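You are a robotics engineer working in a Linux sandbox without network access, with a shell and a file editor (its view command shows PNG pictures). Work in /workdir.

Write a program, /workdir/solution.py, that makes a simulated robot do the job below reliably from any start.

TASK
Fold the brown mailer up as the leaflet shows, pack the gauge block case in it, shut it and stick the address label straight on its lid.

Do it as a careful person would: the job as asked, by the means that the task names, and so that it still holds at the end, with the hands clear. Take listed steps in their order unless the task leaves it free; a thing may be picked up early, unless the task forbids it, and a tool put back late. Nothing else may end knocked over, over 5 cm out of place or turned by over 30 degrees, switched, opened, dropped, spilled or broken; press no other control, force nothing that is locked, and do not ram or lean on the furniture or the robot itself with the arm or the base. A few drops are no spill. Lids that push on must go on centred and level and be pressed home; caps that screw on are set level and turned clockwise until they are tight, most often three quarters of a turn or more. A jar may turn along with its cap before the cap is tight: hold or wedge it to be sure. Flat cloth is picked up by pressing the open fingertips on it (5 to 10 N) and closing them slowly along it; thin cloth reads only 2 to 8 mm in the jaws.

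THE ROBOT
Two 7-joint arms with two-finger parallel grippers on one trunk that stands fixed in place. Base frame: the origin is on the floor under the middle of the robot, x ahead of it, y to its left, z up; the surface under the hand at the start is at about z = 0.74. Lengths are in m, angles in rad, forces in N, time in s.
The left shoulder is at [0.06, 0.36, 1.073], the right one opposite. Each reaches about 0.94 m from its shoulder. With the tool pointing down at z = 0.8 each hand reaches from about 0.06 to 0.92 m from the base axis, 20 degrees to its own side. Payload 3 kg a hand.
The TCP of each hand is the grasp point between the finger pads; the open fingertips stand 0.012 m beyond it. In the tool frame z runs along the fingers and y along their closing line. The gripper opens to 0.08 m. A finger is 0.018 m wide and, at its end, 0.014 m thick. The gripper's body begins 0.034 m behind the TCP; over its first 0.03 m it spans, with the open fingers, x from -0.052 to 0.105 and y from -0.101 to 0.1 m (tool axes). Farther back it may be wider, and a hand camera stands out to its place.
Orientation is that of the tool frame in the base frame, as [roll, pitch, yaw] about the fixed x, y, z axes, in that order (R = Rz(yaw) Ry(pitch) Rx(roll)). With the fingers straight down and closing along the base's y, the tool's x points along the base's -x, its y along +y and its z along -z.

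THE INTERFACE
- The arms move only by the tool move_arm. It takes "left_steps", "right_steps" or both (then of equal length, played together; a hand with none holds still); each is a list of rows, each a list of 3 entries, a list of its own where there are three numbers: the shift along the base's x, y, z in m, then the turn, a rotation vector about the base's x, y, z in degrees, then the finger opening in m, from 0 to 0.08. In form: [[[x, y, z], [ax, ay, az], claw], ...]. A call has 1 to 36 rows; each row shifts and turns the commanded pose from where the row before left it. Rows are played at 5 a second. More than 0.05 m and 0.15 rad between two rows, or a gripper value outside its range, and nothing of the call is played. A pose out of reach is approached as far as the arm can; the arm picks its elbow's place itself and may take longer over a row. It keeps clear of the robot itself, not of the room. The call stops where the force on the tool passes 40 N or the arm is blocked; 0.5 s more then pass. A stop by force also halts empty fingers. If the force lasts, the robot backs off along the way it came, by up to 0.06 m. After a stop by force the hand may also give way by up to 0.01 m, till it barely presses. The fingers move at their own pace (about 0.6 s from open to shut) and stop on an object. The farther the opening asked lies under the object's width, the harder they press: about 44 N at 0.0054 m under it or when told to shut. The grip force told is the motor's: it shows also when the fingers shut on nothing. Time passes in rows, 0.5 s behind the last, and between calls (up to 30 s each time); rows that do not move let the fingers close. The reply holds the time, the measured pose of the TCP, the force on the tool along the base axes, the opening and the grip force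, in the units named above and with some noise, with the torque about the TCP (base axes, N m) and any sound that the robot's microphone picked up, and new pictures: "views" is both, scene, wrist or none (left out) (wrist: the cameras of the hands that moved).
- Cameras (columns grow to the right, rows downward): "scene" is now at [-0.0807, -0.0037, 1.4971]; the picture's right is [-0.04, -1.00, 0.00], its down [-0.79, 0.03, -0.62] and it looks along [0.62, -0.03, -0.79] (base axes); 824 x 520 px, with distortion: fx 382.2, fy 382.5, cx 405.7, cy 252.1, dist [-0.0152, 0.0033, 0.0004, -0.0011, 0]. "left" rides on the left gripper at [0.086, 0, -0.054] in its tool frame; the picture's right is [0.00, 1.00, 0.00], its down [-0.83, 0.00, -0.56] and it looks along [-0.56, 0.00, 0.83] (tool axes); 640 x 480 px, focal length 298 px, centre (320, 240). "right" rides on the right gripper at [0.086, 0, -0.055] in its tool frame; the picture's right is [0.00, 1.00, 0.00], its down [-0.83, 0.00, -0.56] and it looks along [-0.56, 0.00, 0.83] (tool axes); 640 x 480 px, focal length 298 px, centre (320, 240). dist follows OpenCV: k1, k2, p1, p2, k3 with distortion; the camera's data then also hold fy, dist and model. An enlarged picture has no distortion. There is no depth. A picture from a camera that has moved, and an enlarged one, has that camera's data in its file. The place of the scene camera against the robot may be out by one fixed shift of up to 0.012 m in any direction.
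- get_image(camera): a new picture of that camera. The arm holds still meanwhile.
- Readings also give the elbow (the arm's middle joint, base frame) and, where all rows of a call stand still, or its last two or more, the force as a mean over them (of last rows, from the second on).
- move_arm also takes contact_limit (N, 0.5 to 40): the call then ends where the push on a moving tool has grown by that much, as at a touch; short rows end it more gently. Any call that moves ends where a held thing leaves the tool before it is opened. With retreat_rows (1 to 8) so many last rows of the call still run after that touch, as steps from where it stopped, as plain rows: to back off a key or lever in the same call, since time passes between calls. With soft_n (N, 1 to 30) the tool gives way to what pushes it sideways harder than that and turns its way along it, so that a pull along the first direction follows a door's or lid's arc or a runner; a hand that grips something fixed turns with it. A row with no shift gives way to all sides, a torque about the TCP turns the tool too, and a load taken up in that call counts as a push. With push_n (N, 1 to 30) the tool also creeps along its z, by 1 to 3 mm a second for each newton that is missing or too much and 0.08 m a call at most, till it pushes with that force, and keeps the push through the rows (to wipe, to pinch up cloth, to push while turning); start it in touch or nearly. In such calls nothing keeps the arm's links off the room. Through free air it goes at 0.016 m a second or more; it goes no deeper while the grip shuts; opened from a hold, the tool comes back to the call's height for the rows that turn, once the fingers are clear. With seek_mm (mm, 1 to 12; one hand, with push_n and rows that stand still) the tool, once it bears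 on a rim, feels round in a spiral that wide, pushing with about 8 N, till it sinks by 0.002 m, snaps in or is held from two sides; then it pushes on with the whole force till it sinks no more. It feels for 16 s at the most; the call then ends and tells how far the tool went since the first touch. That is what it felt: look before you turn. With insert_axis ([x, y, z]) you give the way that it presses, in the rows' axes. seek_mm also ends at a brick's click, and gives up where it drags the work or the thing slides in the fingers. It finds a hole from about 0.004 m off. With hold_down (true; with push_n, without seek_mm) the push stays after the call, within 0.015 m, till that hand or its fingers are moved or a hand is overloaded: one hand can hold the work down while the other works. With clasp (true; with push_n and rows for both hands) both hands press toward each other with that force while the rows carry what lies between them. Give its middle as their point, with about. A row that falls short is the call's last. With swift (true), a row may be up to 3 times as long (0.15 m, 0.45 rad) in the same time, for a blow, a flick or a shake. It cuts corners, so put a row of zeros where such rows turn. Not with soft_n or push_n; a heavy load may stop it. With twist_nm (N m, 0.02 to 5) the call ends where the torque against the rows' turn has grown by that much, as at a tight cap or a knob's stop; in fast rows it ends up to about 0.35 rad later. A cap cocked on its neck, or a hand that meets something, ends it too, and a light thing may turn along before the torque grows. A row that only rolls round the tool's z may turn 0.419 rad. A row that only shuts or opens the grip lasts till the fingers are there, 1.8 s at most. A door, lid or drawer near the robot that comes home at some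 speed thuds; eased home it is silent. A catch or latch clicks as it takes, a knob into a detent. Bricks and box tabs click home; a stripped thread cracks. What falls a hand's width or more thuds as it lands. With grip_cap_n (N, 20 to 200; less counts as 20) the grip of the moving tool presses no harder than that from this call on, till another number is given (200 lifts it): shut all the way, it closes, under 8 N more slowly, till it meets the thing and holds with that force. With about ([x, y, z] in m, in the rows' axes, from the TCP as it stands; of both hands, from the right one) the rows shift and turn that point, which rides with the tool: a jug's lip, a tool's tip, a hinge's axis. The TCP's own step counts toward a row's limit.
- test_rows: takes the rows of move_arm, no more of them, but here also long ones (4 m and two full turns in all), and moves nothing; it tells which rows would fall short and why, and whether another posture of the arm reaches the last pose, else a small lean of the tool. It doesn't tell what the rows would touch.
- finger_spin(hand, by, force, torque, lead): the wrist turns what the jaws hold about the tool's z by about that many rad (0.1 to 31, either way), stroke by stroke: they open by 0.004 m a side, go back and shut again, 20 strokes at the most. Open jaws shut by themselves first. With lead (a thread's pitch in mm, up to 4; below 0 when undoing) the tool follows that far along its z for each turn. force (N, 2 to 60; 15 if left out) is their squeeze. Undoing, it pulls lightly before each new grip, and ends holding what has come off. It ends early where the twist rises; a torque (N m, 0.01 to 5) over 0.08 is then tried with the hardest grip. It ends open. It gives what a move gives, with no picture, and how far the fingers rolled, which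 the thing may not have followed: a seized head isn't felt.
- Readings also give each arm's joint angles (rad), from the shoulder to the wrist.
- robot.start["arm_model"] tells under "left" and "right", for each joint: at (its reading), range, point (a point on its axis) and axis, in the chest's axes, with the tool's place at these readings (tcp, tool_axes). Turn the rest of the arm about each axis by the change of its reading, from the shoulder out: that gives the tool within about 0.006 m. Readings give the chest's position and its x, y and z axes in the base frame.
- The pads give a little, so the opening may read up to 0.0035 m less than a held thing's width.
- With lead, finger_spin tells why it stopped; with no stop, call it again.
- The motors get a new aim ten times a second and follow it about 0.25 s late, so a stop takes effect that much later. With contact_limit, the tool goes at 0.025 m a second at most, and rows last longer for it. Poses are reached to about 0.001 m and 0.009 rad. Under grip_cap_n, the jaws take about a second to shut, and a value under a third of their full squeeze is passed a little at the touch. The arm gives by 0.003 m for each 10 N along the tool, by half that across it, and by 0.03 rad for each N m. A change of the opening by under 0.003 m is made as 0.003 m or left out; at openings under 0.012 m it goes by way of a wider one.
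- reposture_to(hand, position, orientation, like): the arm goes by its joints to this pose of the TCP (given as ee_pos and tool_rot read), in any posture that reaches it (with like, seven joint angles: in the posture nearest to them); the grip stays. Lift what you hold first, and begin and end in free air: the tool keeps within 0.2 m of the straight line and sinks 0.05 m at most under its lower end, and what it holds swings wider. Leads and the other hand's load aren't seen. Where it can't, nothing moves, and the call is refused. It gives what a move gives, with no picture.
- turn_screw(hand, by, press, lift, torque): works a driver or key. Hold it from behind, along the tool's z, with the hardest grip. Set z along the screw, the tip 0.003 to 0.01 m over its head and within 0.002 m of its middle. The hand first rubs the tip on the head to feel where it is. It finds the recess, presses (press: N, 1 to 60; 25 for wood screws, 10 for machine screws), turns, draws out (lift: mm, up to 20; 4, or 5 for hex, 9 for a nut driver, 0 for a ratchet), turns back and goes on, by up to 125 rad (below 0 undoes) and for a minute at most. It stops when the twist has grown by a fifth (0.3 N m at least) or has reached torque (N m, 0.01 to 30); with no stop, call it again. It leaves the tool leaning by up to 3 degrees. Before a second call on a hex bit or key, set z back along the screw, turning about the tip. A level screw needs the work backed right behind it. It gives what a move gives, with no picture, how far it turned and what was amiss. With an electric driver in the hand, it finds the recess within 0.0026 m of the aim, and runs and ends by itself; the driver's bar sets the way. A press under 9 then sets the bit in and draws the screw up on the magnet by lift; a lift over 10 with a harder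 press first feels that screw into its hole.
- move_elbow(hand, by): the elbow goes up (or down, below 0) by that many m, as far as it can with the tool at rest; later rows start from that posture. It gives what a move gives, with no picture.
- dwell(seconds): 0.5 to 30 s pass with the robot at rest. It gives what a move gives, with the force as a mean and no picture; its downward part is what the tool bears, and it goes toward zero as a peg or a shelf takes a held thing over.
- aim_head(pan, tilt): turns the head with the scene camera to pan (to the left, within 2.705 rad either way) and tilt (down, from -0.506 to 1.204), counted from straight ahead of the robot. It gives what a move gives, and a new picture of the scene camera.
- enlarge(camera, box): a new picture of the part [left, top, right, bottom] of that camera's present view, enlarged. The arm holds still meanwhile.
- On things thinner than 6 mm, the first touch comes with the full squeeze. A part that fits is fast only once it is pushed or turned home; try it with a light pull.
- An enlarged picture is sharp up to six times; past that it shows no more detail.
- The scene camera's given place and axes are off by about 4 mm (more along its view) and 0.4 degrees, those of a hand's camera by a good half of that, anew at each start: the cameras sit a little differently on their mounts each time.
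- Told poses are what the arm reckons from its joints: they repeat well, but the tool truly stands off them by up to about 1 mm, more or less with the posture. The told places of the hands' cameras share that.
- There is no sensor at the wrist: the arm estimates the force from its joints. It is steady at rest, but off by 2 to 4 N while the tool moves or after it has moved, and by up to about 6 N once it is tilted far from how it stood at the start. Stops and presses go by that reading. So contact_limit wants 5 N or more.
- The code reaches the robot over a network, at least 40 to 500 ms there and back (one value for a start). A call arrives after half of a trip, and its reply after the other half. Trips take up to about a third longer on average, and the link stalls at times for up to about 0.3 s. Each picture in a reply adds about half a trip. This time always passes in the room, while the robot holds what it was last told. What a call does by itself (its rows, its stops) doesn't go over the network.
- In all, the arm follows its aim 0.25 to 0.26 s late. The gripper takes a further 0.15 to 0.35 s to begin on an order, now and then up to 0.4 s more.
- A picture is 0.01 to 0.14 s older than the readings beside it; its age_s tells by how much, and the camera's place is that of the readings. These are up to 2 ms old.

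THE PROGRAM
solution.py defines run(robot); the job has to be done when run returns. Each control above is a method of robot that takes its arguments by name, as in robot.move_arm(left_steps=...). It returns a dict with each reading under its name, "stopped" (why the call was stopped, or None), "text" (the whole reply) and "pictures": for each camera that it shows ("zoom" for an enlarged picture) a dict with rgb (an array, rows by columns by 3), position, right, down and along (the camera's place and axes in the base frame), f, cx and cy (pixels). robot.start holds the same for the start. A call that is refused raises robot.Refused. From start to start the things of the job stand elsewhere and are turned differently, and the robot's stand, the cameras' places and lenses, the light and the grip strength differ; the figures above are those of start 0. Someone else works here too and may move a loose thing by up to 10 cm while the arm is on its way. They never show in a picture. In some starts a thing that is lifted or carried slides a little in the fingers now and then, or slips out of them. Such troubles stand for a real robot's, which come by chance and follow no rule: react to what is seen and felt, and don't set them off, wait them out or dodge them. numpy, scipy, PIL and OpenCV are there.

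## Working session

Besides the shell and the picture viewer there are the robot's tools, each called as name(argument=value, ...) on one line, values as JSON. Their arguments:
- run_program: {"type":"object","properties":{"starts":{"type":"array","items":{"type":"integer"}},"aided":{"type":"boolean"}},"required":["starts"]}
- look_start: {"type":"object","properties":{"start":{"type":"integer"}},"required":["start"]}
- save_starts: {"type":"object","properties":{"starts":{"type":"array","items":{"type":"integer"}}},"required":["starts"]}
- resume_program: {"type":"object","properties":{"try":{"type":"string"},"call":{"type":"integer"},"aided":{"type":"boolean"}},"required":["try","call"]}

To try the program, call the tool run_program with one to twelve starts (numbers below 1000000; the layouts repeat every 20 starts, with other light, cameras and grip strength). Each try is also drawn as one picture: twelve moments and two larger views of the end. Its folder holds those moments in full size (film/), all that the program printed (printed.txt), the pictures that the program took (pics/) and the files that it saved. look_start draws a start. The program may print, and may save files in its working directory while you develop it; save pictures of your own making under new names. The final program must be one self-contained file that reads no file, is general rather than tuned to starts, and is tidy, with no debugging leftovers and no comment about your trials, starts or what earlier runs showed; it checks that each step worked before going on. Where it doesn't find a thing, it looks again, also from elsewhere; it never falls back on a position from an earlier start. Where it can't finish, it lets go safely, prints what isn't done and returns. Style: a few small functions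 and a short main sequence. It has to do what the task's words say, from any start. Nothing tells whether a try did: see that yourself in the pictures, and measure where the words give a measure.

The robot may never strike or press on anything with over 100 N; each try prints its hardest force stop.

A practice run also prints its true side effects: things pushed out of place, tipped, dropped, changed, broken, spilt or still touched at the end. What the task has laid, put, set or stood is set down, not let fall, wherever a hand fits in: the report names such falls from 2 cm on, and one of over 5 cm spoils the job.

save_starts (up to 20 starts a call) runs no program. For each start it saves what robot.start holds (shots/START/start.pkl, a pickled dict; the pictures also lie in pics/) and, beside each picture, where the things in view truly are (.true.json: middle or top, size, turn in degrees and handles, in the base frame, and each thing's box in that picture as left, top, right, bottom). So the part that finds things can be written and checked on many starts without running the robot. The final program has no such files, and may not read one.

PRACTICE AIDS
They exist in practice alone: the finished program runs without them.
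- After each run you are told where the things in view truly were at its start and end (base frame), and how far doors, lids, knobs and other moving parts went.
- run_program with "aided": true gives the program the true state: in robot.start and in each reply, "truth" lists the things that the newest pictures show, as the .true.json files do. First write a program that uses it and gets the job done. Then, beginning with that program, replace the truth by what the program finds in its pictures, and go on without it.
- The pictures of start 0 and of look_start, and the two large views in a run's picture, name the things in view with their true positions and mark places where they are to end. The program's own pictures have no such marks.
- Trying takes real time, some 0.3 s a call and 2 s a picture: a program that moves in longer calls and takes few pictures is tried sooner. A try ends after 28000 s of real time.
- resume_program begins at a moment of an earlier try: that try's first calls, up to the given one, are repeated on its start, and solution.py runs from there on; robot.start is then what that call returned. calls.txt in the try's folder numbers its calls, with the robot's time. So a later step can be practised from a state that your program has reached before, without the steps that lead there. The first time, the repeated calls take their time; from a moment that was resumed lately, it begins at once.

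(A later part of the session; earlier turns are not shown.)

```bash
cd /workdir; ls; ls dev; cat dev/lib.py; cat dev/mk.sh; cat dev/log.sh
```

```text
dev
pics
runs
shots
solution.py
start0
arm.py
blank.png
blank_raw.png
geo.py
hand.py
layouts.py
lib.py
list.py
list2.py
log.sh
m.png
m0.png
m1.png
mk.sh
mont.py
rect.py
steps.py
tmp.py
import numpy as np, json, pickle, cv2, time
from scipy.spatial.transform import Rotation as Rot
np.set_printoptions(precision=4,suppress=True,linewidth=200)
def Rz(d): return Rot.from_euler('z',d,degrees=True)
def Ry(d): return Rot.from_euler('y',d,degrees=True)
def Rx(d): return Rot.from_euler('x',d,degrees=True)
DOWN=Rot.from_euler('xyz',[np.pi,0,np.pi])
def axes(z,y):
    z=np.array(z,float);z/=np.linalg.norm(z);y=np.array(y,float);y-=z*(y@z);y/=np.linalg.norm(y)
    return Rot.from_matrix(np.c_[np.cross(y,z),y,z])
class Bot:
    strict=True
    def __init__(s,robot):
        s.r=robot; s.st=robot.start; s.T={}; s.cmd={}; s.w={}
        for h in ('left','right'):
            s.sync(h); s.w[h]=s.st[h+'_gripper_width']
            if s.w[h]<0.003: s.w[h]=0.0
            s.w[h]=min(s.w[h],0.08)
        s.note(s.st)
    def pose(s,h): return np.array(s.st[h+'_ee_pos']),Rot.from_euler('xyz',s.st[h+'_tool_rot'])
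    def sync(s,h): s.cmd[h]=s.pose(h)
    def note(s,st):
        if 'left_ee_pos' in st: s.st=st
        for t in st.get('truth') or []: s.T[t['name']]=t
        return st
    def rows(s,h,way,v,wr=0.12):
        p0,R0=s.cmd[h]; w=s.w[h]; out=[]
        for p,R,wn in way:
            p=p0 if p is None else np.array(p,float); R=R0 if R is None else R; w=w if wn is None else wn
            d=p-p0; rv=(R*R0.inv()).as_rotvec()
            n=int(max(1,np.ceil(np.linalg.norm(d)/v-1e-6),np.ceil(np.linalg.norm(rv)/wr-1e-6)))
            out+=[[list(map(float,d/n)),list(map(float,np.degrees(rv/n))),float(w)]]*n
            p0,R0=p,R
        return out,(p0,R0),w
    def move(s,left=None,right=None,v=0.04,views=None,**kw):
        rows={};end={}
        for h,way in (('left',left),('right',right)):
            if way is None: continue
            if isinstance(way,tuple): way=[way]
            way=[tuple(x)+(None,)*(3-len(x)) for x in way]
            rows[h],end[h],s.w[h]=s.rows(h,way,v)
        n=max(map(len,rows.values()))
        for h in rows: rows[h]=rows[h]+[[[0,0,0],[0,0,0],float(s.w[h])]]*(n-len(rows[h]))
        for i in range(0,n,36):
            a={h+'_steps':r[i:i+36] for h,r in rows.items()}
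            if views and i+36>=n: a['views']=views
            st=s.note(s.r.move_arm(**a,**kw))
            if st['stopped']:
                print('STOPPED',st['stopped'][:90])
                s.note(s.r.dwell(seconds=1))
                for h in ("left","right"): s.sync(h)
                if s.strict and 'held thing' not in st['stopped']: raise SystemError('stopped')
                return st
        for h in rows:
            s.cmd[h]=end[h]
            if 'push_n' in kw or 'soft_n' in kw: s.sync(h)
            p,R=s.pose(h); e=p-end[h][0]; a=np.degrees((R*end[h][1].inv()).magnitude())
            why=[l[:200] for l in st['text'].split('\n') if 'reach' in l or 'meet' in l or 'short' in l]
            if why or np.linalg.norm(e)>0.016 or a>3:
                print('OFF',h,e,round(a,1),why)
                if why: q(s); raise SystemError('blocked')
        return st
    def show(s,tag=''):
        for h in ('left','right'):
            print(tag,h,np.array(s.st[h+'_ee_pos']),'F',s.st[h+'_contact_force'],'w',s.st[h+'_gripper_width'],'q',s.st[h+'_joint angles'])
    def px(s,P,cam):
        d=np.array(P)-cam['position']; z=d@cam['along']
        return np.array([cam['cx']+cam['f']*(d@cam['right'])/z,cam['cy']+cam['f']*(d@cam['down'])/z])
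    def zoom(s,P,r,camera='scene'):
        if camera=='scene':
            cam=getattr(s,'scene',None) or s.r.start['pictures'].get('scene')
            if cam is None: cam=s.note(s.r.get_image(camera='scene'))['pictures']['scene']
            s.scene=cam
        else:
            p,R=s.pose(camera)
            cam=dict(position=p+R.apply([0.086,0,-0.0545]),right=R.apply([0,1,0]),down=R.apply([-.8274,0,-.5616]),along=R.apply([-.5616,0,.8274]),f=298.2,cx=320,cy=240)
        W,H=(824,520) if camera=='scene' else (640,480)
        u=s.px(P,cam); k=min(cam['f']*r/np.linalg.norm(np.array(P)-cam['position']),H/2-1); kw=k*W/H
        u=np.clip(u,[kw,k],[W-kw,H-k])
        return s.note(s.r.enlarge(camera=camera,box=[int(u[0]-kw),int(u[1]-k),int(u[0]+kw),int(u[1]+k)]))
    def angles(s,tag=''):
        print(tag,{t['name'][13:]:t['now'] for t in s.st.get('truth',[]) if 'now' in t},[(t['centre'],t['yaw'],t['tilt']) for t in s.st.get('truth',[]) if t['name']=='brown mailer'])
class Frame:
    def __init__(s,c,yaw): s.c=np.array([c[0],c[1],0.74]); s.R=Rz(yaw); s.yaw=yaw
    def p(s,x,y,z): return s.c+s.R.apply(np.array([x,y,z])/1000)
    def inv(s,P): return s.R.inv().apply(np.array(P)-s.c)*1000
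    def d(s,x,y,z): return s.R.apply([x,y,z])
def boxframe(b):
    t=b.T['brown mailer']; return Frame(t['centre'],t['yaw'])
def tool(F,cam,lean=(0,0)):
    """cam: direction (deg, box frame) of the camera side; lean: (dir deg, angle deg) of the body"""
    R=Rz(cam-180)*DOWN
    a=np.radians(lean[0]); L=Rot.from_rotvec(np.radians(lean[1])*np.array([-np.sin(a),np.cos(a),0]))
    return F.R*L*R
_LOG=open('log.txt','w')
def print(*a):
    _LOG.write(' '.join(str(np.round(x,1)) if isinstance(x,np.ndarray) and np.abs(x).max()>1.5 else str(x) for x in a)+'\n'); _LOG.flush()
def short(n): return ''.join(w[0] for w in n[13:].split()).upper()
def _angles(s,tag=''):
    print(tag,' '.join(f"{short(t['name'])}={t['now']:.0f}" for t in sorted(s.st.get('truth',[]),key=lambda t:t['name']) if 'now' in t),*[(t['centre'],t['yaw'],t['tilt']) for t in s.st.get('truth',[]) if t['name']=='brown mailer'])
Bot.angles=_angles
def rep(b,F,tag=''):
    st=b.st
    print(tag,*[x for h in ('left','right') for x in (h[0].upper(),F.inv(st[h+'_ee_pos']),'f',np.round(F.R.inv().apply(st[h+'_contact_force']),1))])
def split(h,R):
    z=R.apply([0,0,1]); ax=np.cross([0,0,-1],z); n=np.linalg.norm(ax)
    lean=ax/max(n,1e-9)*np.arctan2(n,-z[2])
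    x=(Rot.from_rotvec(lean).inv()*R).apply([1,0,0]); a=np.degrees(np.arctan2(x[1],x[0]))
    lo=-60 if h=='left' else 60
    return np.r_[lean,np.radians((a-lo)%360+lo)]
def join(u): return Rot.from_rotvec(u[:3])*Rot.from_euler('z',u[3]-np.pi)*DOWN
def _rows(s,h,way,v,wr=0.12):
    p0,R0=s.cmd[h]; w=s.w[h]; out=[]
    for p,R,wn in way:
        p=p0 if p is None else np.array(p,float); R=R0 if R is None else R; w=w if wn is None else wn
        d=p-p0; u0,u1=split(h,R0),split(h,R)
        n=int(max(1,np.ceil(np.linalg.norm(d)/v-1e-6),np.ceil((np.linalg.norm((u1-u0)[:3])+abs(u1[3]-u0[3]))/wr-1e-6)))
        for k in range(n):
            rv=(join(u0+(u1-u0)*(k+1)/n)*join(u0+(u1-u0)*k/n).inv()).as_rotvec()
            out.append([list(map(float,d/n)),list(map(float,np.degrees(rv))),float(w)])
        p0,R0=p,R
    return out,(p0,R0),w
Bot.rows=_rows
def ang(b,*names):
    d={short(t['name']):t['now'] for t in b.st.get('truth',[]) if 'now' in t}
    return ' '.join(f'{n}={d.get(n)}' for n in names)
def at(F,P,R,local): return F.p(*P)-R.apply(np.array(local)/1000)
def look(b,F,h=None):
    if h: b.zoom(F.p(0,30,20),0.3,h)
def press(b,F,h,x,y,R,w,z=2.5,depth=7,over=60):
    xs=9*np.sign(-R.apply([1,0,0])[2]) if abs(R.apply([1,0,0])[2])>0.01 else 0
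    P=lambda k:at(F,(x,y,z+k),R,(xs,0,12))
    b.move(**{h:[(P(over),R,w),(P(3),)]}); b.move(**{h:(P(-depth),)},v=0.001)
def up(b,h,d=0.06,w=None):
    b.move(**{h:(b.cmd[h][0]+[0,0,d],None,w)},v=0.02)
def force(b,F,h): return np.round(F.R.inv().apply(b.st[h+'_contact_force']),1)
def tip(b,F,h,local):
    p,R=b.pose(h); return F.inv(p+R.apply(np.array(local)/1000))
def boxpose(b):
    t=b.T['brown mailer']; return t['centre'],t['yaw'],t['tilt']
def arc(c,r,a,s):
    a=np.radians(a); return c+s*r*np.cos(a),1.25+r*np.sin(a)
def drag(b,h,x,y,yaw):
    F=boxframe(b); G=Frame((x,y),yaw)
    press(b,F,h,0,0,tool(F,270),0.08)
    b.move(**{h:(G.p(0,0,14.5-7),tool(G,270))},v=0.008); up(b,h)
    return boxframe(b)
def hold(b,F,h,x,y,R,w,lean=(0,0),z=2.8,fz=22,over=60):
    """lean: force wanted on the card (box frame)"""
    xs=9*np.sign(-R.apply([1,0,0])[2]) if abs(R.apply([1,0,0])[2])>0.01 else 0
    P=lambda k:at(F,(x,y,z+k),R,(xs,0,12))
    b.move(**{h:[(P(over),R,w),(P(3),)]}); b.move(**{h:(P(1.5),)},v=0.001); f0=force(b,F,h)
    b.move(**{h:(P(-3),)},v=0.001); want=np.r_[-np.array(lean),fz]
    for i in range(3):
        f=force(b,F,h)-f0
        if abs(f[2]-fz)<2 and i: break
        b.move(**{h:(b.cmd[h][0]+F.d(*(0.28*(f-want)))/1000,)},v=0.001)
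    print('hold',f0,force(b,F,h)-f0,F.inv(b.cmd[h][0])-F.inv(P(0)))
def face(F,R,d,w=0.0):
    """tool-local point of the fingertip's outer edge that leads along box direction d"""
    s=np.sign((F.R.inv()*R).apply([0,1,0])[:2]@np.array(d)); return (0,s*(13.8+w*500),12)
def A(b,n):
    v=ang(b,n).split('=')[1]; return np.nan if v=='None' else float(v)
def tilted(F,R0,p0,piv,deg):
    Q=Rot.from_rotvec(np.radians(deg)*F.d(-1,0,0)); c=F.p(*piv); return c+Q.apply(p0-c),Q*R0
#!/bin/bash
cd /workdir; cat dev/lib.py dev/steps.py - > solution.py
#!/bin/bash
cd /workdir; d=${2:-$(ls -dt runs/* | head -1)}; date +%T; python3 - $d ${1:-220} <<'P'
import sys,re,glob
d=sys.argv[1]; C=[(int(l.split()[0]),float(l.split()[1])) for l in open(d+'/calls.txt') if l[0].isdigit()]
for l in open(glob.glob(d+'/**/log.txt',recursive=True)[0]):
    l=re.sub(r'@([\d.]+)',lambda m:'#%d'%min(C,key=lambda c:abs(c[1]-float(m[1])))[0],l.rstrip())
    print(re.sub(r' +',' ',l)[:int(sys.argv[2])])
P
```

```bash
cd /workdir; cat dev/steps.py
```

```text
PARK={'left':(0.40,0.40,1.02),'right':(0.40,-0.40,1.02)}
def OTHER(h): return 'left' if h=='right' else 'right'
def park(b,*hs):
    for h in hs:
        p=b.cmd[h][0]; 
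    b.move(**{h:[(np.r_[b.cmd[h][0][:2],max(b.cmd[h][0][2],0.98)],),(PARK[h],Rz(-90 if h=='left' else 90)*DOWN)] for h in hs})
def L(b,F,t,h,T,*n): print(f"@{b.st['clock']}",t,ang(b,*n),tip(b,F,h,T),force(b,F,h),boxpose(b))
def front(b):
    F=boxframe(b); H,Pu='right','left'
    hold(b,F,H,45,56,tool(F,0,(0,27)),0.08,(0,-8),fz=25)
    mv=lambda way,**k:b.move(**{Pu:way},**k)
    R=tool(F,180); T=face(F,R,(0,1)); X=-24; z0=1.3
    P=lambda y,z:(at(F,(X,y,z),R,T),R,0.0)
    mv([P(-104,60),P(-104,4)]); mv(P(-104,z0),v=0.0007)
    b.zoom(F.p(-30,-70,20),0.12,Pu)
    mv([P(-101,z0),P(-96.5,z0+.7)],v=0.001)
    rad=lambda a:np.interp(a,[0,25,45,65,90],[44,44,45,45.5,46])
    Q=lambda a:P(*np.add(arc(-52.5,rad(a),a,-1),(0,.6)))
    mv([Q(a) for a in range(4,93,4)]); L(b,F,'up',Pu,T,'FW')
    mv([Q(a) for a in range(84,59,-8)]+[P(-95,36),P(-100,60)],v=0.008)
    up(b,H,0.012); F=boxframe(b); X=-30; R=tool(F,180)
    hold(b,F,H,55,88,tool(F,0,(0,27)),0.08,(0,-3),fz=20,over=12)
    Q=lambda a:P(*arc(-52.5,38,a,-1))
    mv([P(-95,28),Q(48)],v=0.01)
    mv([Q(a) for a in range(52,157,4)]); b.note(b.r.dwell(seconds=6)); L(b,F,'over',Pu,T,'FW')
    mv([Q(a) for a in range(152,71,-8)]+[P(-70,80)],v=0.01); L(b,F,'rest',Pu,T,'FW','LFE')
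    up(b,H,0.05); park(b,H)
def carry(b,x,y,yaw):
    F=boxframe(b); G=Frame((x,y),yaw); h='left'; a=np.radians(A(b,'FW')); y0=-52.5-40*np.cos(a)
    g=lambda F,z,w:(F.p(-35,y0,z),tool(F,180),w)
    b.move(left=[g(F,75,.04),g(F,40,.04)],v=0.015); b.move(left=[g(F,40,0)]*2)
    print('grip',b.st['left_gripper_width'])
    b.move(left=[g(F,46,0),g(G,46,0)],v=0.015); b.move(left=g(G,40.5,0),v=0.002); b.move(left=[g(G,40.5,0.03),g(G,40.5,0.03),g(G,90,.03)],v=0.015)
    print('carried',boxpose(b),ang(b,'FW'))
def back(b):
    F=boxframe(b); H,Pu='left','right'
    hold(b,F,H,-160,0,tool(F,180,(180,27)),0.06,(0,3),fz=20,over=100)
    mv=lambda way,**k:b.move(**{Pu:way},**k)
    R=tool(F,0); T=face(F,R,(0,-1)); X=-38; z0=1.3
    P=lambda y,z:(at(F,(X,y,z),R,T),R,0.0)
    mv([P(250,120),P(250,4)]); mv(P(250,z0),v=0.0007)
    b.zoom(F.p(-30,130,20),0.15,Pu); L(b,F,'down',Pu,T,'BW','L','TF')
    mv([P(247,z0),P(243.5,z0+.5)],v=0.001); L(b,F,'in',Pu,T,'BW','L','TF')
    rad=lambda a:np.interp(a,[0,20,50,96],[191.5,191,191,191.5])
    Q=lambda a:P(*np.add(arc(52.5,rad(a),a,1),(0,.5)))
    for a0,a1,d in((0,10,1),(10,24,2),(24,60,3),(60,96,4)):
        mv([Q(a) for a in range(a0+d,a1+1,d)]); L(b,F,a1,Pu,T,'BW','L','TF')
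    b.note(b.r.dwell(seconds=4))
    mv([P(*arc(52.5,191.5,a,1)) for a in range(90,35,-6)]+[P(225,130)]); L(b,F,'rest',Pu,T,'BW','L','TF')
def touch(F,P,n,R,w=0.0,side=0,depth=0):
    """pose in which the fingertip (side -1/+1: that finger alone) lies against the plane through P with normal n, centred on P"""
    n=np.array(n,float); m=(F.R.inv()*R).inv().apply(n)
    h=9*abs(m[0])+(6.9 if side else 13.8+w*500)*abs(m[1])+max(0,depth*m[2])
    return at(F,np.array(P)+n*h,R,(0,side*(w*500+6.9),12)),R,w
def wall(s,a,r,x):
    """point on the outer face of the front (s=-1) or back (s=1) wall, and its normal"""
    a=np.radians(a); n=np.array([0,s*np.sin(a),-np.cos(a)])
    return np.array([x,s*(52.5+r*np.cos(a)),1.4+r*np.sin(a)])+1.4*n,n
def tilt(b,top=42):
    F=boxframe(b); p0,R0=b.cmd['left']; p0=p0+[0,0,.001]
    hold(b,F,'right',62,74,tool(F,90,(60,14)),0.0,fz=22,over=70)
    Q=lambda a:tilted(F,R0,p0,(0,52.5,1.4),a)
    b.move(left=[Q(a) for a in range(2,top+1,2)]); b.note(b.r.dwell(seconds=4)); b.zoom(F.p(0,30,40),0.2); L(b,F,'tilted','left',(0,0,12),'BW','FW','L'); q(b)
    b.move(left=[Q(a) for a in range(top-3,23,-3)])
    b.move(right=[(F.p(80,100,60),),(F.p(110,170,140),)],v=0.02)
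    b.move(left=[Q(a) for a in range(21,-1,-3)]); let_go(b,'left'); b.zoom(F.p(0,30,40),0.2); L(b,F,'flat','left',(0,0,12),'BW','FW','L')
def back2(b):
    F=boxframe(b); Pu='right'; w=0.06; T=(0,0,12)
    mv=lambda way,**k:b.move(**{Pu:way},**k)
    def E(a):
        R=tool(F,90,(90,np.interp(a,[30,90],[0,35]))); y,z=arc(52.5,194.5,a,1); k=np.interp(a,[12,20,60,98],[30,30,22,18])
        return at(F,(10,y+1,z),R,(-9.5,0,12-k)),R,w
    R=tool(F,90,(90,35))
    def Q(a):
        p,_,_=touch(F,*wall(1,a,38,-15),R,w); return p-[0,0,np.interp(a,[110,130,156],[0,.001,.005])],R,w
    S=lambda a,r:touch(F,*wall(1,a,r,np.interp(r,[40,170],[-15,10])),R,w)
    p,R1,_=E(14); mv([(np.r_[p[:2]+F.d(0,.004,0)[:2],b.cmd[Pu][0][2]],R1,w),(p+F.d(0,.004,0),)],v=0.03); b.zoom(F.p(0,130,60),0.2)
    for a0,a1 in((14,32),(32,50),(50,74),(74,98)):
        mv([E(a) for a in range(a0+3,a1+1,3)]); L(b,F,a1,Pu,T,'BW','L','TF')
    q(b)
    mv([S(100,r) for r in range(172,40,-8)]+[Q(100)]); L(b,F,'slid',Pu,T,'BW','L','TF')
    for a0,a1 in((100,130),(130,144),(144,154)):
        mv([Q(a) for a in np.linspace(a0,a1,(a1-a0)//3+1)[1:]]); L(b,F,a1,Pu,T,'BW','L','LBE')
    b.note(b.r.dwell(seconds=6)); L(b,F,a1,Pu,T,'BW','L','LBE'); b.zoom(F.p(0,0,40),0.22)
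    mv([Q(a) for a in range(150,74,-5)]); mv([(F.p(-15,120,55),),(F.p(0,150,230),)],v=0.015); L(b,F,'rest',Pu,T,'BW','L','LBE')
def ear(sx,sy,e,r,z):
    e=np.radians(e); n=np.array([sx*np.sin(e),sy*np.cos(e),0])
    return np.array([sx*(85+r*np.cos(e)),sy*(52.5-r*np.sin(e)),z])+1.4*n,n
def mir(sx,a): return a if sx>0 else 540-a
def ears(b,sx,top=154):
    F=boxframe(b); h='right' if sx>0 else 'left'; mv=lambda way,**k:b.move(**{h:way},**k); n=h[0].upper(); T=(0,0,12)
    def Q(e):
        c=mir(sx,np.interp(e,[-30,0,45,90,130],[355,330,300,285,270])); return touch(F,*ear(sx,1,e,34,26),tool(F,c,(c,33)),0.08,sx,10)
    def Q2(e): return touch(F,*ear(sx,-1,e,37,14),tool(F,270,(mir(sx,np.interp(e,[-45,30],[290,340])),20)))
    for q,e0,nm,wl in((Q,-32,'BE','BW'),(Q2,-50,'FE','FW')):
        reach(b,h,q(e0)); b.zoom(F.p(sx*40,20,25),0.1)
        for a0,a1 in((e0,30),(30,90),(90,130),(130,top)):
            mv([q(a) for a in np.linspace(a0,a1,(a1-a0)//6+1)[1:]]); L(b,F,a1,h,T,n+nm,wl)
        b.note(b.r.dwell(seconds=5))
        mv([q(a) for a in range(top-8,79,-8)]); up(b,h,0.07); L(b,F,'rest',h,T,n+nm,wl)
def grip_front(b,sx,a=87,X=52):
    F=boxframe(b); h='right' if sx>0 else 'left'; c=mir(sx,0); Q=Rx(90-a)
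    R=F.R*Q*F.R.inv()*tool(F,c,(c,28)); P=lambda r:F.p(*(Q.apply([sx*(X+(r-36)*.53),0,r])+[0,-52.5,1.4]))
    b.move(**{h:[(np.r_[P(90)[:2],max(b.cmd[h][0][2],P(90)[2])],R,.03),(P(70),)]}); b.move(**{h:(P(36),)},v=0.01)
    b.move(**{h:[(None,None,0.0)]*2}); b.move(**{h:(P(36)-[0,0,.002],)},v=0.001); print('grip',b.st[h+'_gripper_width'],force(b,F,h),boxpose(b))
def let_go(b,h,w=0.03,d=0.06):
    b.move(**{h:(b.cmd[h][0]+[0,0,.0015],)}); b.move(**{h:[(None,None,w)]*2}); b.move(**{h:(b.cmd[h][0]-b.cmd[h][1].apply([0,0,d]),)},v=0.015)
def snd(b): return [l for l in b.st['text'].split('\n') if 'sound' in l.lower() or 'heard' in l.lower() or 'click' in l.lower()]
def side(b,sx):
    F=boxframe(b); h='right' if sx>0 else 'left'; n=h[0].upper(); mv=lambda way,**k:b.move(**{h:way},**k)
    R=tool(F,270); w=0.048; T=face(F,R,(-sx,0),w); Y=-24; z0=1.3
    P=lambda x,z:(at(F,(sx*x,Y,z),R,T),R,w)
    def lg(t): L(b,F,t,h,T,n+'OW',n+'WT',n+'IW',n+'FE',n+'BE','BW')
    mv([(np.r_[P(199,0)[0][:2],b.cmd[h][0][2]],R,w),P(199,4)]); mv(P(199,z0),v=0.0007)
    b.zoom(F.p(sx*100,10,25),0.1)
    mv([P(195,z0),P(190.5,z0+.6)],v=0.001); lg('in')
    Q=lambda a:P(*np.add(arc(141,49,a,1),(0,.6)))
    mv([Q(a) for a in range(4,73,4)]); lg(72)
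    mv([P(*arc(141,np.interp(a,[24,68],[60,50]),a,1)) for a in range(64,20,-8)]+[P(198,14)]); lg('rest')
    Q=lambda a:P(*np.add(arc(88,np.interp(a,[18,40],[101,97]),a,1),(1,-17)))
    mv([P(188,14)]+[Q(a) for a in range(20,41,2)],v=0.004); lg(40)
    mv([Q(a) for a in range(44,61,4)]); lg(60)
    Q=lambda a:P(*arc(88,np.interp(a,[54,110],[83,76]),a,1))
    for a0,a1,d in((54,82,4),(82,110,4)):
        mv([Q(a) for a in range(a0+d,a1+1,d)]); lg(a1)
    def Q(f,r,w=w):
        a=np.radians(f); u=np.array([-sx*np.sin(a),0,np.cos(a)]); nn=np.array([sx*np.cos(a),0,np.sin(a)]); a1=np.radians(min(f,90))
        return touch(F,np.array([sx*(88-6.7*np.sin(a1)),Y,50.7+6.7*np.cos(a1)])+r*u+1.4*nn,nn,R,w,sx)
    rr=lambda f:np.interp(f,[15,30,60,90,115],[35,34,31,35,36])
    for a0,a1 in((55,90),(90,115)):
        mv([Q(f,rr(f)) for f in range(a0+5,a1+1,5)]); lg(a1)
    b.zoom(F.p(sx*70,10,25),0.08)
    z1=F.inv(b.cmd[h][0])[2]
    for ws in((44,40,36),(32,28,24),(20,16,12)):
        mv([(F.p(sx*(90-k/2),Y,np.interp(k,[24,48],[36,z1])),R,k/1000) for k in ws for _ in range(3)]); lg(ws[-1]); print(b.st[h+'_gripper_width'],snd(b))
    mv([(F.p(sx*84.8,Y,36),R,0.0)]*4); lg('squeeze'); print(b.st[h+'_gripper_width'],snd(b))
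    b.note(b.r.dwell(seconds=3)); let_go(b,h); b.zoom(F.p(sx*70,10,25),0.08); lg('done')

def hold_flap(b,sx):
    F=boxframe(b); h='right' if sx>0 else 'left'; c=mir(sx,0)
    hold(b,F,h,sx*160,0,tool(F,c,(c,27)),0.06,(0,0),fz=20,over=70)
def q(b,t=''):
    print(t,*[x for h in ('left','right') for x in (h[0],np.round(b.st[h+'_joint angles'],2).tolist(),np.round(b.st[h+'_elbow'],2).tolist())])

def reach(b,h,pose,back=0.06,v=0.015):
    p,R,w=pose; pre=p-R.apply([0,0,back])
    b.move(**{h:[(np.r_[pre[:2],max(pre[2],b.cmd[h][0][2])],R,w),(pre,)]}); b.move(**{h:(p,)},v=v)
```

```bash
cd /workdir; cat dev/geo.py; cat dev/arm.py; cat dev/mont.py; cat dev/rect.py; cat dev/layouts.py
```

```text
import numpy as np, cv2, itertools
from scipy.spatial import ConvexHull
from scipy.spatial.transform import Rotation as Rot
def Rz(d): return Rot.from_euler('z',d,degrees=True)
def Ry(d): return Rot.from_euler('y',d,degrees=True)
def Rx(d): return Rot.from_euler('x',d,degrees=True)
DOWN=Rot.from_euler('xyz',[np.pi,0,np.pi])
def uniq(D):
    out=[]
    for d in D:
        d=d/np.linalg.norm(d)
        if all(abs(d@o)<0.995 for o in out): out.append(d)
    return np.array(out)
class P:
    def __init__(s,name,V,N=None,E=None,F=None):
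        s.name=name; s.V=np.array(V,float)
        if N is None:
            h=ConvexHull(s.V); N=uniq(h.equations[:,:3]); E=[]; F=h.simplices
            for i,nb in enumerate(h.neighbors):
                for j in nb:
                    c=np.cross(h.equations[i,:3],h.equations[j,:3])
                    if np.linalg.norm(c)>1e-3: E.append(c)
            E=uniq(E)
        s.N,s.E,s.F=N,E,F; s.lo=s.V.min(0); s.hi=s.V.max(0)
    def tf(s,M,t): return P(s.name,s.V@M.T+t,s.N@M.T,s.E@M.T,s.F)
def gap(A,B,far=25):
    g=max((A.lo-B.hi).max(),(B.lo-A.hi).max())
    if g>far: return g
    C=np.cross(A.E[:,None],B.E[None]).reshape(-1,3); n=np.linalg.norm(C,axis=1); C=C[n>1e-4]/n[n>1e-4,None]
    D=np.r_[A.N,B.N,C]; a=A.V@D.T; b=B.V@D.T
    return max(g,np.maximum(a.min(0)-b.max(0),b.min(0)-a.max(0)).max())
def loft(name,*sec): return P(name,[(x,y,z) for z,xs,ys in sec for x in xs for y in ys])
def ring(r,z): return [(r*np.cos(a),r*np.sin(a),z) for a in np.arange(8)*np.pi/4]
FING=[[loft('tip'+n,(12,(-9,9),(0,13.8*s)),(-9,(-9,9),(0,14.5*s))),loft('fin'+n,(-9,(-9,9),(3*s,14.5*s)),(-25,(-10.5,10.5),(10*s,26*s)),(-35,(-10.5,10.5),(10*s,26*s)))] for s,n in((1,'+'),(-1,'-'))]
BODY=[loft('body',(-34.5,(-15,15),(-92,92)),(-48,(-21,21),(-101,101)),(-100,(-24,24),(-98,98))),
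 loft('mid',(-36,(-16,16),(-30,30)),(-90,(-32,32),(-30,30)),(-100,(-32,32),(-30,30))),
 loft('black',(-45,(-52,-28),(-18,18)),(-87,(-52,-28),(-18,18))),
 P('cam',[(x,y,z) for x,z in((76,-62),(94,-49),(112,-73),(94,-86)) for y in(-20,20)]),
 P('brk',[(x,y,z) for x,z in((28,-90),(32,-102),(80,-70),(85,-81)) for y in(-8,8)]),
 P('l7',ring(47,-105)+ring(47,-260)),loft('pilot',(-120,(-25,25),(-90,0)),(-160,(-25,25),(-90,0)))]
def hand(p,R,w):
    M=R.as_matrix(); p=np.array(p,float)
    return [f.tf(M,p+M[:,1]*s*w/2) for s,fs in zip((1,-1),FING) for f in fs]+[b.tf(M,p) for b in BODY]
def tool(cam,lean=(0,0)):
    a=np.radians(lean[0]); return Rot.from_rotvec(np.radians(lean[1])*np.array([-np.sin(a),np.cos(a),0]))*Rz(cam-180)*DOWN
def prism(n,pts): return P(n,[(x,y,z) for x,y in pts for z in(0,2.5)])
def sym(pts): return pts+[(-x,y) for x,y in pts]
def symy(pts): return pts+[(x,-y) for x,y in pts]
TREE={'B':(None,None,None,prism('B',sym(symy([(87,51.5)])))),
 'FW':('B',(0,-52.5),(-1,0),prism('FW',sym([(86,-53),(86,-101.5)]))),
 'BW':('B',(0,52.5),(1,0),prism('BW',sym([(86,53),(86,101)]))),
 'L':('BW',(0,101.3),(1,0),prism('L',sym([(78,102),(78,203)]))),
 'TF':('L',(0,203),(1,0),prism('TF',sym([(73,203),(73,225),(66,241),(52,247)])))}
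for s,n in((1,'R'),(-1,'L')):
    m=lambda pts:[(s*x,y) for x,y in pts]; ear=[(85,55.5),(130,55.5),(134,59.5),(134,84),(109,98.5),(85,100)]
    TREE[n+'BE']=('BW',(85*s,0),(0,-s),prism(n+'BE',m(ear))); TREE[n+'FE']=('FW',(85*s,0),(0,-s),prism(n+'FE',[(x,-y) for x,y in m(ear)]))
    TREE[n+'OW']=('B',(88*s,0),(0,-s),prism(n+'OW',m(symy([(88,54.2),(137.3,54.2)]))))
    TREE[n+'WT']=(n+'OW',(137.3*s,0),(0,-s),prism(n+'WT',m(symy([(137.3,50.5),(144,50.5)]))))
    TREE[n+'IW']=(n+'WT',(144*s,0),(0,-s),prism(n+'IW',m(symy([(144,50),(192,47)]))))
    TREE[n+'LW']=('L',(77*s,0),(0,-s),prism(n+'LW',m([(77,105),(89,109),(97,115),(104,123),(112,136),(117.5,148),(117.5,184),(77,197.5)])))
def frames(**a):
    T={}
    for k,(par,piv,ax,_) in TREE.items():
        if par is None: T[k]=(np.eye(3),np.zeros(3)); continue
        M=Rot.from_rotvec(np.radians(a.get(k,0))*np.array([*ax,0])).as_matrix(); c=np.array([*piv,1.25]); M0,t0=T[par]
        T[k]=(M0@M,M0@(c-M@c)+t0)
    return T
def card(**a): return [TREE[k][3].tf(*t) for k,t in frames(**a).items()]
TABLE=loft('table',(0,(-900,900),(-900,900)),(-200,(-900,900),(-900,900)))
def clear(A,B,lim=8,skip=()):
    out=[(round(float(g),1),a.name,b.name) for a in A for b in B if not any(a.name.startswith(x) and b.name.startswith(y) for x,y in skip) for g in [gap(a,b)] if g<lim]
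    return sorted(out)
def draw(groups,az=-60,el=30,S=1.6,size=(600,520),c=(0,20,70)):
    a,e=np.radians([az,el]); v=np.array([np.cos(a)*np.cos(e),np.sin(a)*np.cos(e),np.sin(e)]); r=np.array([-np.sin(a),np.cos(a),0]); u=np.cross(v,r)
    W,H=size; im=np.full((H,W,3),255,np.uint8); zb=np.full((H,W),-1e9); yy,xx=np.mgrid[:H,:W]
    for parts,col in groups:
        for p in parts:
            Q=np.c_[W/2+S*(p.V-c)@r,H/2-S*(p.V-c)@u,p.V@v]
            for f in p.F:
                t=Q[f]; n=np.cross(t[1]-t[0],t[2]-t[0])
                if abs(n[2])<1e-6: continue
                m=np.zeros((H,W),np.uint8); cv2.fillConvexPoly(m,np.round(t[:,:2]).astype(int),1); m=m>0
                z=np.clip(t[0,2]-(n[0]*(xx[m]-t[0,0])+n[1]*(yy[m]-t[0,1]))/n[2],t[:,2].min(),t[:,2].max()); k=z>zb[m]
                nn=np.cross(p.V[f[1]]-p.V[f[0]],p.V[f[2]]-p.V[f[0]]); nn/=np.linalg.norm(nn)
                zb[yy[m][k],xx[m][k]]=z[k]; im[yy[m][k],xx[m][k]]=np.array(col)*(0.5+0.5*abs(nn@np.array([.3,-.5,.81])))
    return im
CARD,LC,RC=(110,170,220),(255,170,150),(150,230,150)
def touch(P,n,R,w=0.0,side=0,depth=0):
    n=np.array(n,float); m=R.inv().apply(n)
    h=9*abs(m[0])+(6.9 if side else 13.8+w/2)*abs(m[1])+max(0,depth*m[2])
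    return np.array(P)+n*h-R.apply((0,side*(w/2+6.9),12)),R,w
def ear(sx,sy,e,r,z):
    e=np.radians(e); n=np.array([sx*np.sin(e),sy*np.cos(e),0])
    return np.array([sx*(85+r*np.cos(e)),sy*(52.5-r*np.sin(e)),z])+1.4*n,n
import numpy as np,pickle
from scipy.spatial.transform import Rotation as Rot
AM=pickle.load(open('/workdir/shots/0/start.pkl','rb'))['arm_model']; CH=np.array([0,0,1.073])
def fk(h,q):
    m=AM[h]; M=np.eye(3); t=np.zeros(3); P=[];A=[]
    for i in range(7):
        p=M@m['point'][i]+t; a=M@m['axis'][i]; a/=np.linalg.norm(a); P.append(p+CH); A.append(a)
        R=Rot.from_rotvec(a*(q[i]-m['at'][i])).as_matrix(); M=R@M; t=R@(t-p)+p
    return M@m['tcp']+t+CH,M@np.array(m['tool_axes']).T,np.array(P),np.array(A)
def jac(h,q):
    p,M,P,A=fk(h,q); return np.r_[np.cross(A,p-P).T,A.T]
if __name__=='__main__':
    np.set_printoptions(precision=3,suppress=True,linewidth=150)
    for h,q in(('left',[-0.012, 0.944, 0.775, 1.841, -0.476, 1.014, -2.292]),('right',[0.452, 0.382, 0.293, 2.573, -0.489, 0.229, 1.342])):
        p,M,P,A=fk(h,q); print(p);print(M);print(np.c_[P,A])
import sys,glob,cv2,numpy as np,os
def mont(files,out,cols=None,w=None):
    ims=[cv2.imread(f) for f in files]
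    n=len(ims); cols=cols or (1 if n==1 else 2 if n<=4 else 3 if n<=9 else 4)
    w=w or min(824,1800//cols)
    ims=[cv2.resize(i,(w,int(i.shape[0]*w/i.shape[1])),interpolation=cv2.INTER_AREA) for i in ims]
    h=max(i.shape[0] for i in ims)
    W=np.zeros((h*((n+cols-1)//cols),w*cols,3),np.uint8)
    for k,(i,f) in enumerate(zip(ims,files)):
        cv2.putText(i,os.path.basename(f)[:-4],(3,14),0,0.5,(0,0,255),1,cv2.LINE_AA)
        W[k//cols*h:k//cols*h+i.shape[0],k%cols*w:k%cols*w+w]=i
    cv2.imwrite(out,W)
if __name__=='__main__':
    # mont.py run pattern [from to] [cols] [w]
    run=sys.argv[1]
    d=sorted(glob.glob('/workdir/runs/*'),key=os.path.getmtime)[-1] if run=='last' else glob.glob(f'/workdir/runs/{int(run):03d}_*')[0]
    f=sorted(glob.glob(f'{d}/pics/*{sys.argv[2]}*.png'))
    if len(sys.argv)>4: f=[x for x in f if int(sys.argv[3])<=int(os.path.basename(x).split('_')[0])<=int(sys.argv[4])]
    mont(f,'/workdir/dev/m.png',*map(int,sys.argv[5:])); print(d,len(f))
import cv2,json,numpy as np,glob
def load(f):
    c=json.load(open(f[:-4]+'.json')); c['rgb']=cv2.imread(f)[:,:,::-1].copy(); return c
def proj(c,P):
    d=P-np.array(c['position']); z=d@np.array(c['along'])
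    x=d@np.array(c['right'])/z; y=d@np.array(c['down'])/z
    if 'dist' in c:
        k1,k2,p1,p2,k3=c['dist']; r=x*x+y*y; g=1+k1*r+k2*r*r+k3*r**3
        x,y=x*g+2*p1*x*y+p2*(r+2*x*x),y*g+p1*(r+2*y*y)+2*p2*x*y
    return np.stack([c['cx']+c['f']*x,c['cy']+c.get('fy',c['f'])*y],-1)
if __name__=='__main__':
    a=np.radians(-104); ex=np.array([np.cos(a),np.sin(a),0]); ey=np.array([-np.sin(a),np.cos(a),0])
    X,Y=np.meshgrid(np.arange(-0.21,0.21,0.00025),np.arange(0.26,-0.12,-0.00025))
    P=np.array([0.465,-0.039,0.7425])+X[...,None]*ex+Y[...,None]*ey
    out=np.zeros(X.shape+(3,),np.uint8)
    for f in ['runs/003_start0/pics/001_right.png']+sorted(glob.glob('runs/003_start0/pics/00[2-8]_zoom.png')):
        c=load(f); u=proj(c,P).astype(np.float32)-0.5
        im=cv2.remap(c['rgb'],u[...,0],u[...,1],cv2.INTER_CUBIC); m=(u[...,0]>3)&(u[...,0]<636)&(u[...,1]>3)&(u[...,1]<476)
        out[m]=im[m]
    cv2.imwrite('dev/blank_raw.png',out[:,:,::-1])
    for x in range(-200,210,20):
        cv2.line(out,((x+210)*4,0),((x+210)*4,2000),(0,0,255),1); cv2.putText(out,str(x),((x+210)*4+2,14),0,0.5,(255,0,0),1)
    for y in range(-100,260,20):
        cv2.line(out,(0,(260-y)*4),(2000,(260-y)*4),(0,0,255),1); cv2.putText(out,str(y),(2,(260-y)*4-2),0,0.5,(255,0,0),1)
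    cv2.imwrite('dev/blank.png',out[:,:,::-1])
import sys; sys.path.insert(0,'/workdir/dev')
from rect import *
import pickle
def truth(s):
    T={}
    for c in ['scene','left','right']:
        for t in json.load(open(f'/workdir/shots/{s}/pics/000_{c}.true.json'))['things']: T[t['name']]=t
    return T
if __name__=='__main__':
    S=360; out=[]
    for s in range(20):
        c=load(f'shots/{s}/pics/000_scene.png')
        Y,X=np.meshgrid(np.arange(0.5,-0.55,-1/S),np.arange(0.95,0.15,-1/S)); u=proj(c,np.stack([X,Y,X*0+.74],-1)).astype(np.float32)
        im=cv2.remap(c['rgb'][:,:,::-1].copy(),u[...,0],u[...,1],cv2.INTER_LINEAR)
        P=lambda x,y:(int((0.5-y)*S),int((0.95-x)*S))
        for x in np.arange(.2,.95,.1): cv2.line(im,P(x,.5),P(x,.48),(0,0,255),1); cv2.putText(im,f'{x:.1f}',P(x,.48),0,.3,(0,0,255))
        for y in np.arange(-.5,.5,.1): cv2.line(im,P(.15,y),P(.18,y),(0,0,255),1+(abs(y)<.01))
        for k,t in truth(s).items():
            if 'size' in t and 'centre' in t:
                a=np.radians(t['yaw']); e=np.array([np.cos(a),np.sin(a)]); f=np.array([-e[1],e[0]])
                cv2.polylines(im,[np.array([P(*(t['centre'][:2]+i*e*t['size'][0]/2+j*f*t['size'][1]/2)) for i,j in((1,1),(1,-1),(-1,-1),(-1,1))])],True,(0,255,0),1)
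        cv2.putText(im,str(s),(30,20),0,.7,(255,0,0),2); out.append(im)
    cv2.imwrite('dev/m.png',np.vstack([np.hstack(out[i:i+5]) for i in range(0,20,5)]))
```

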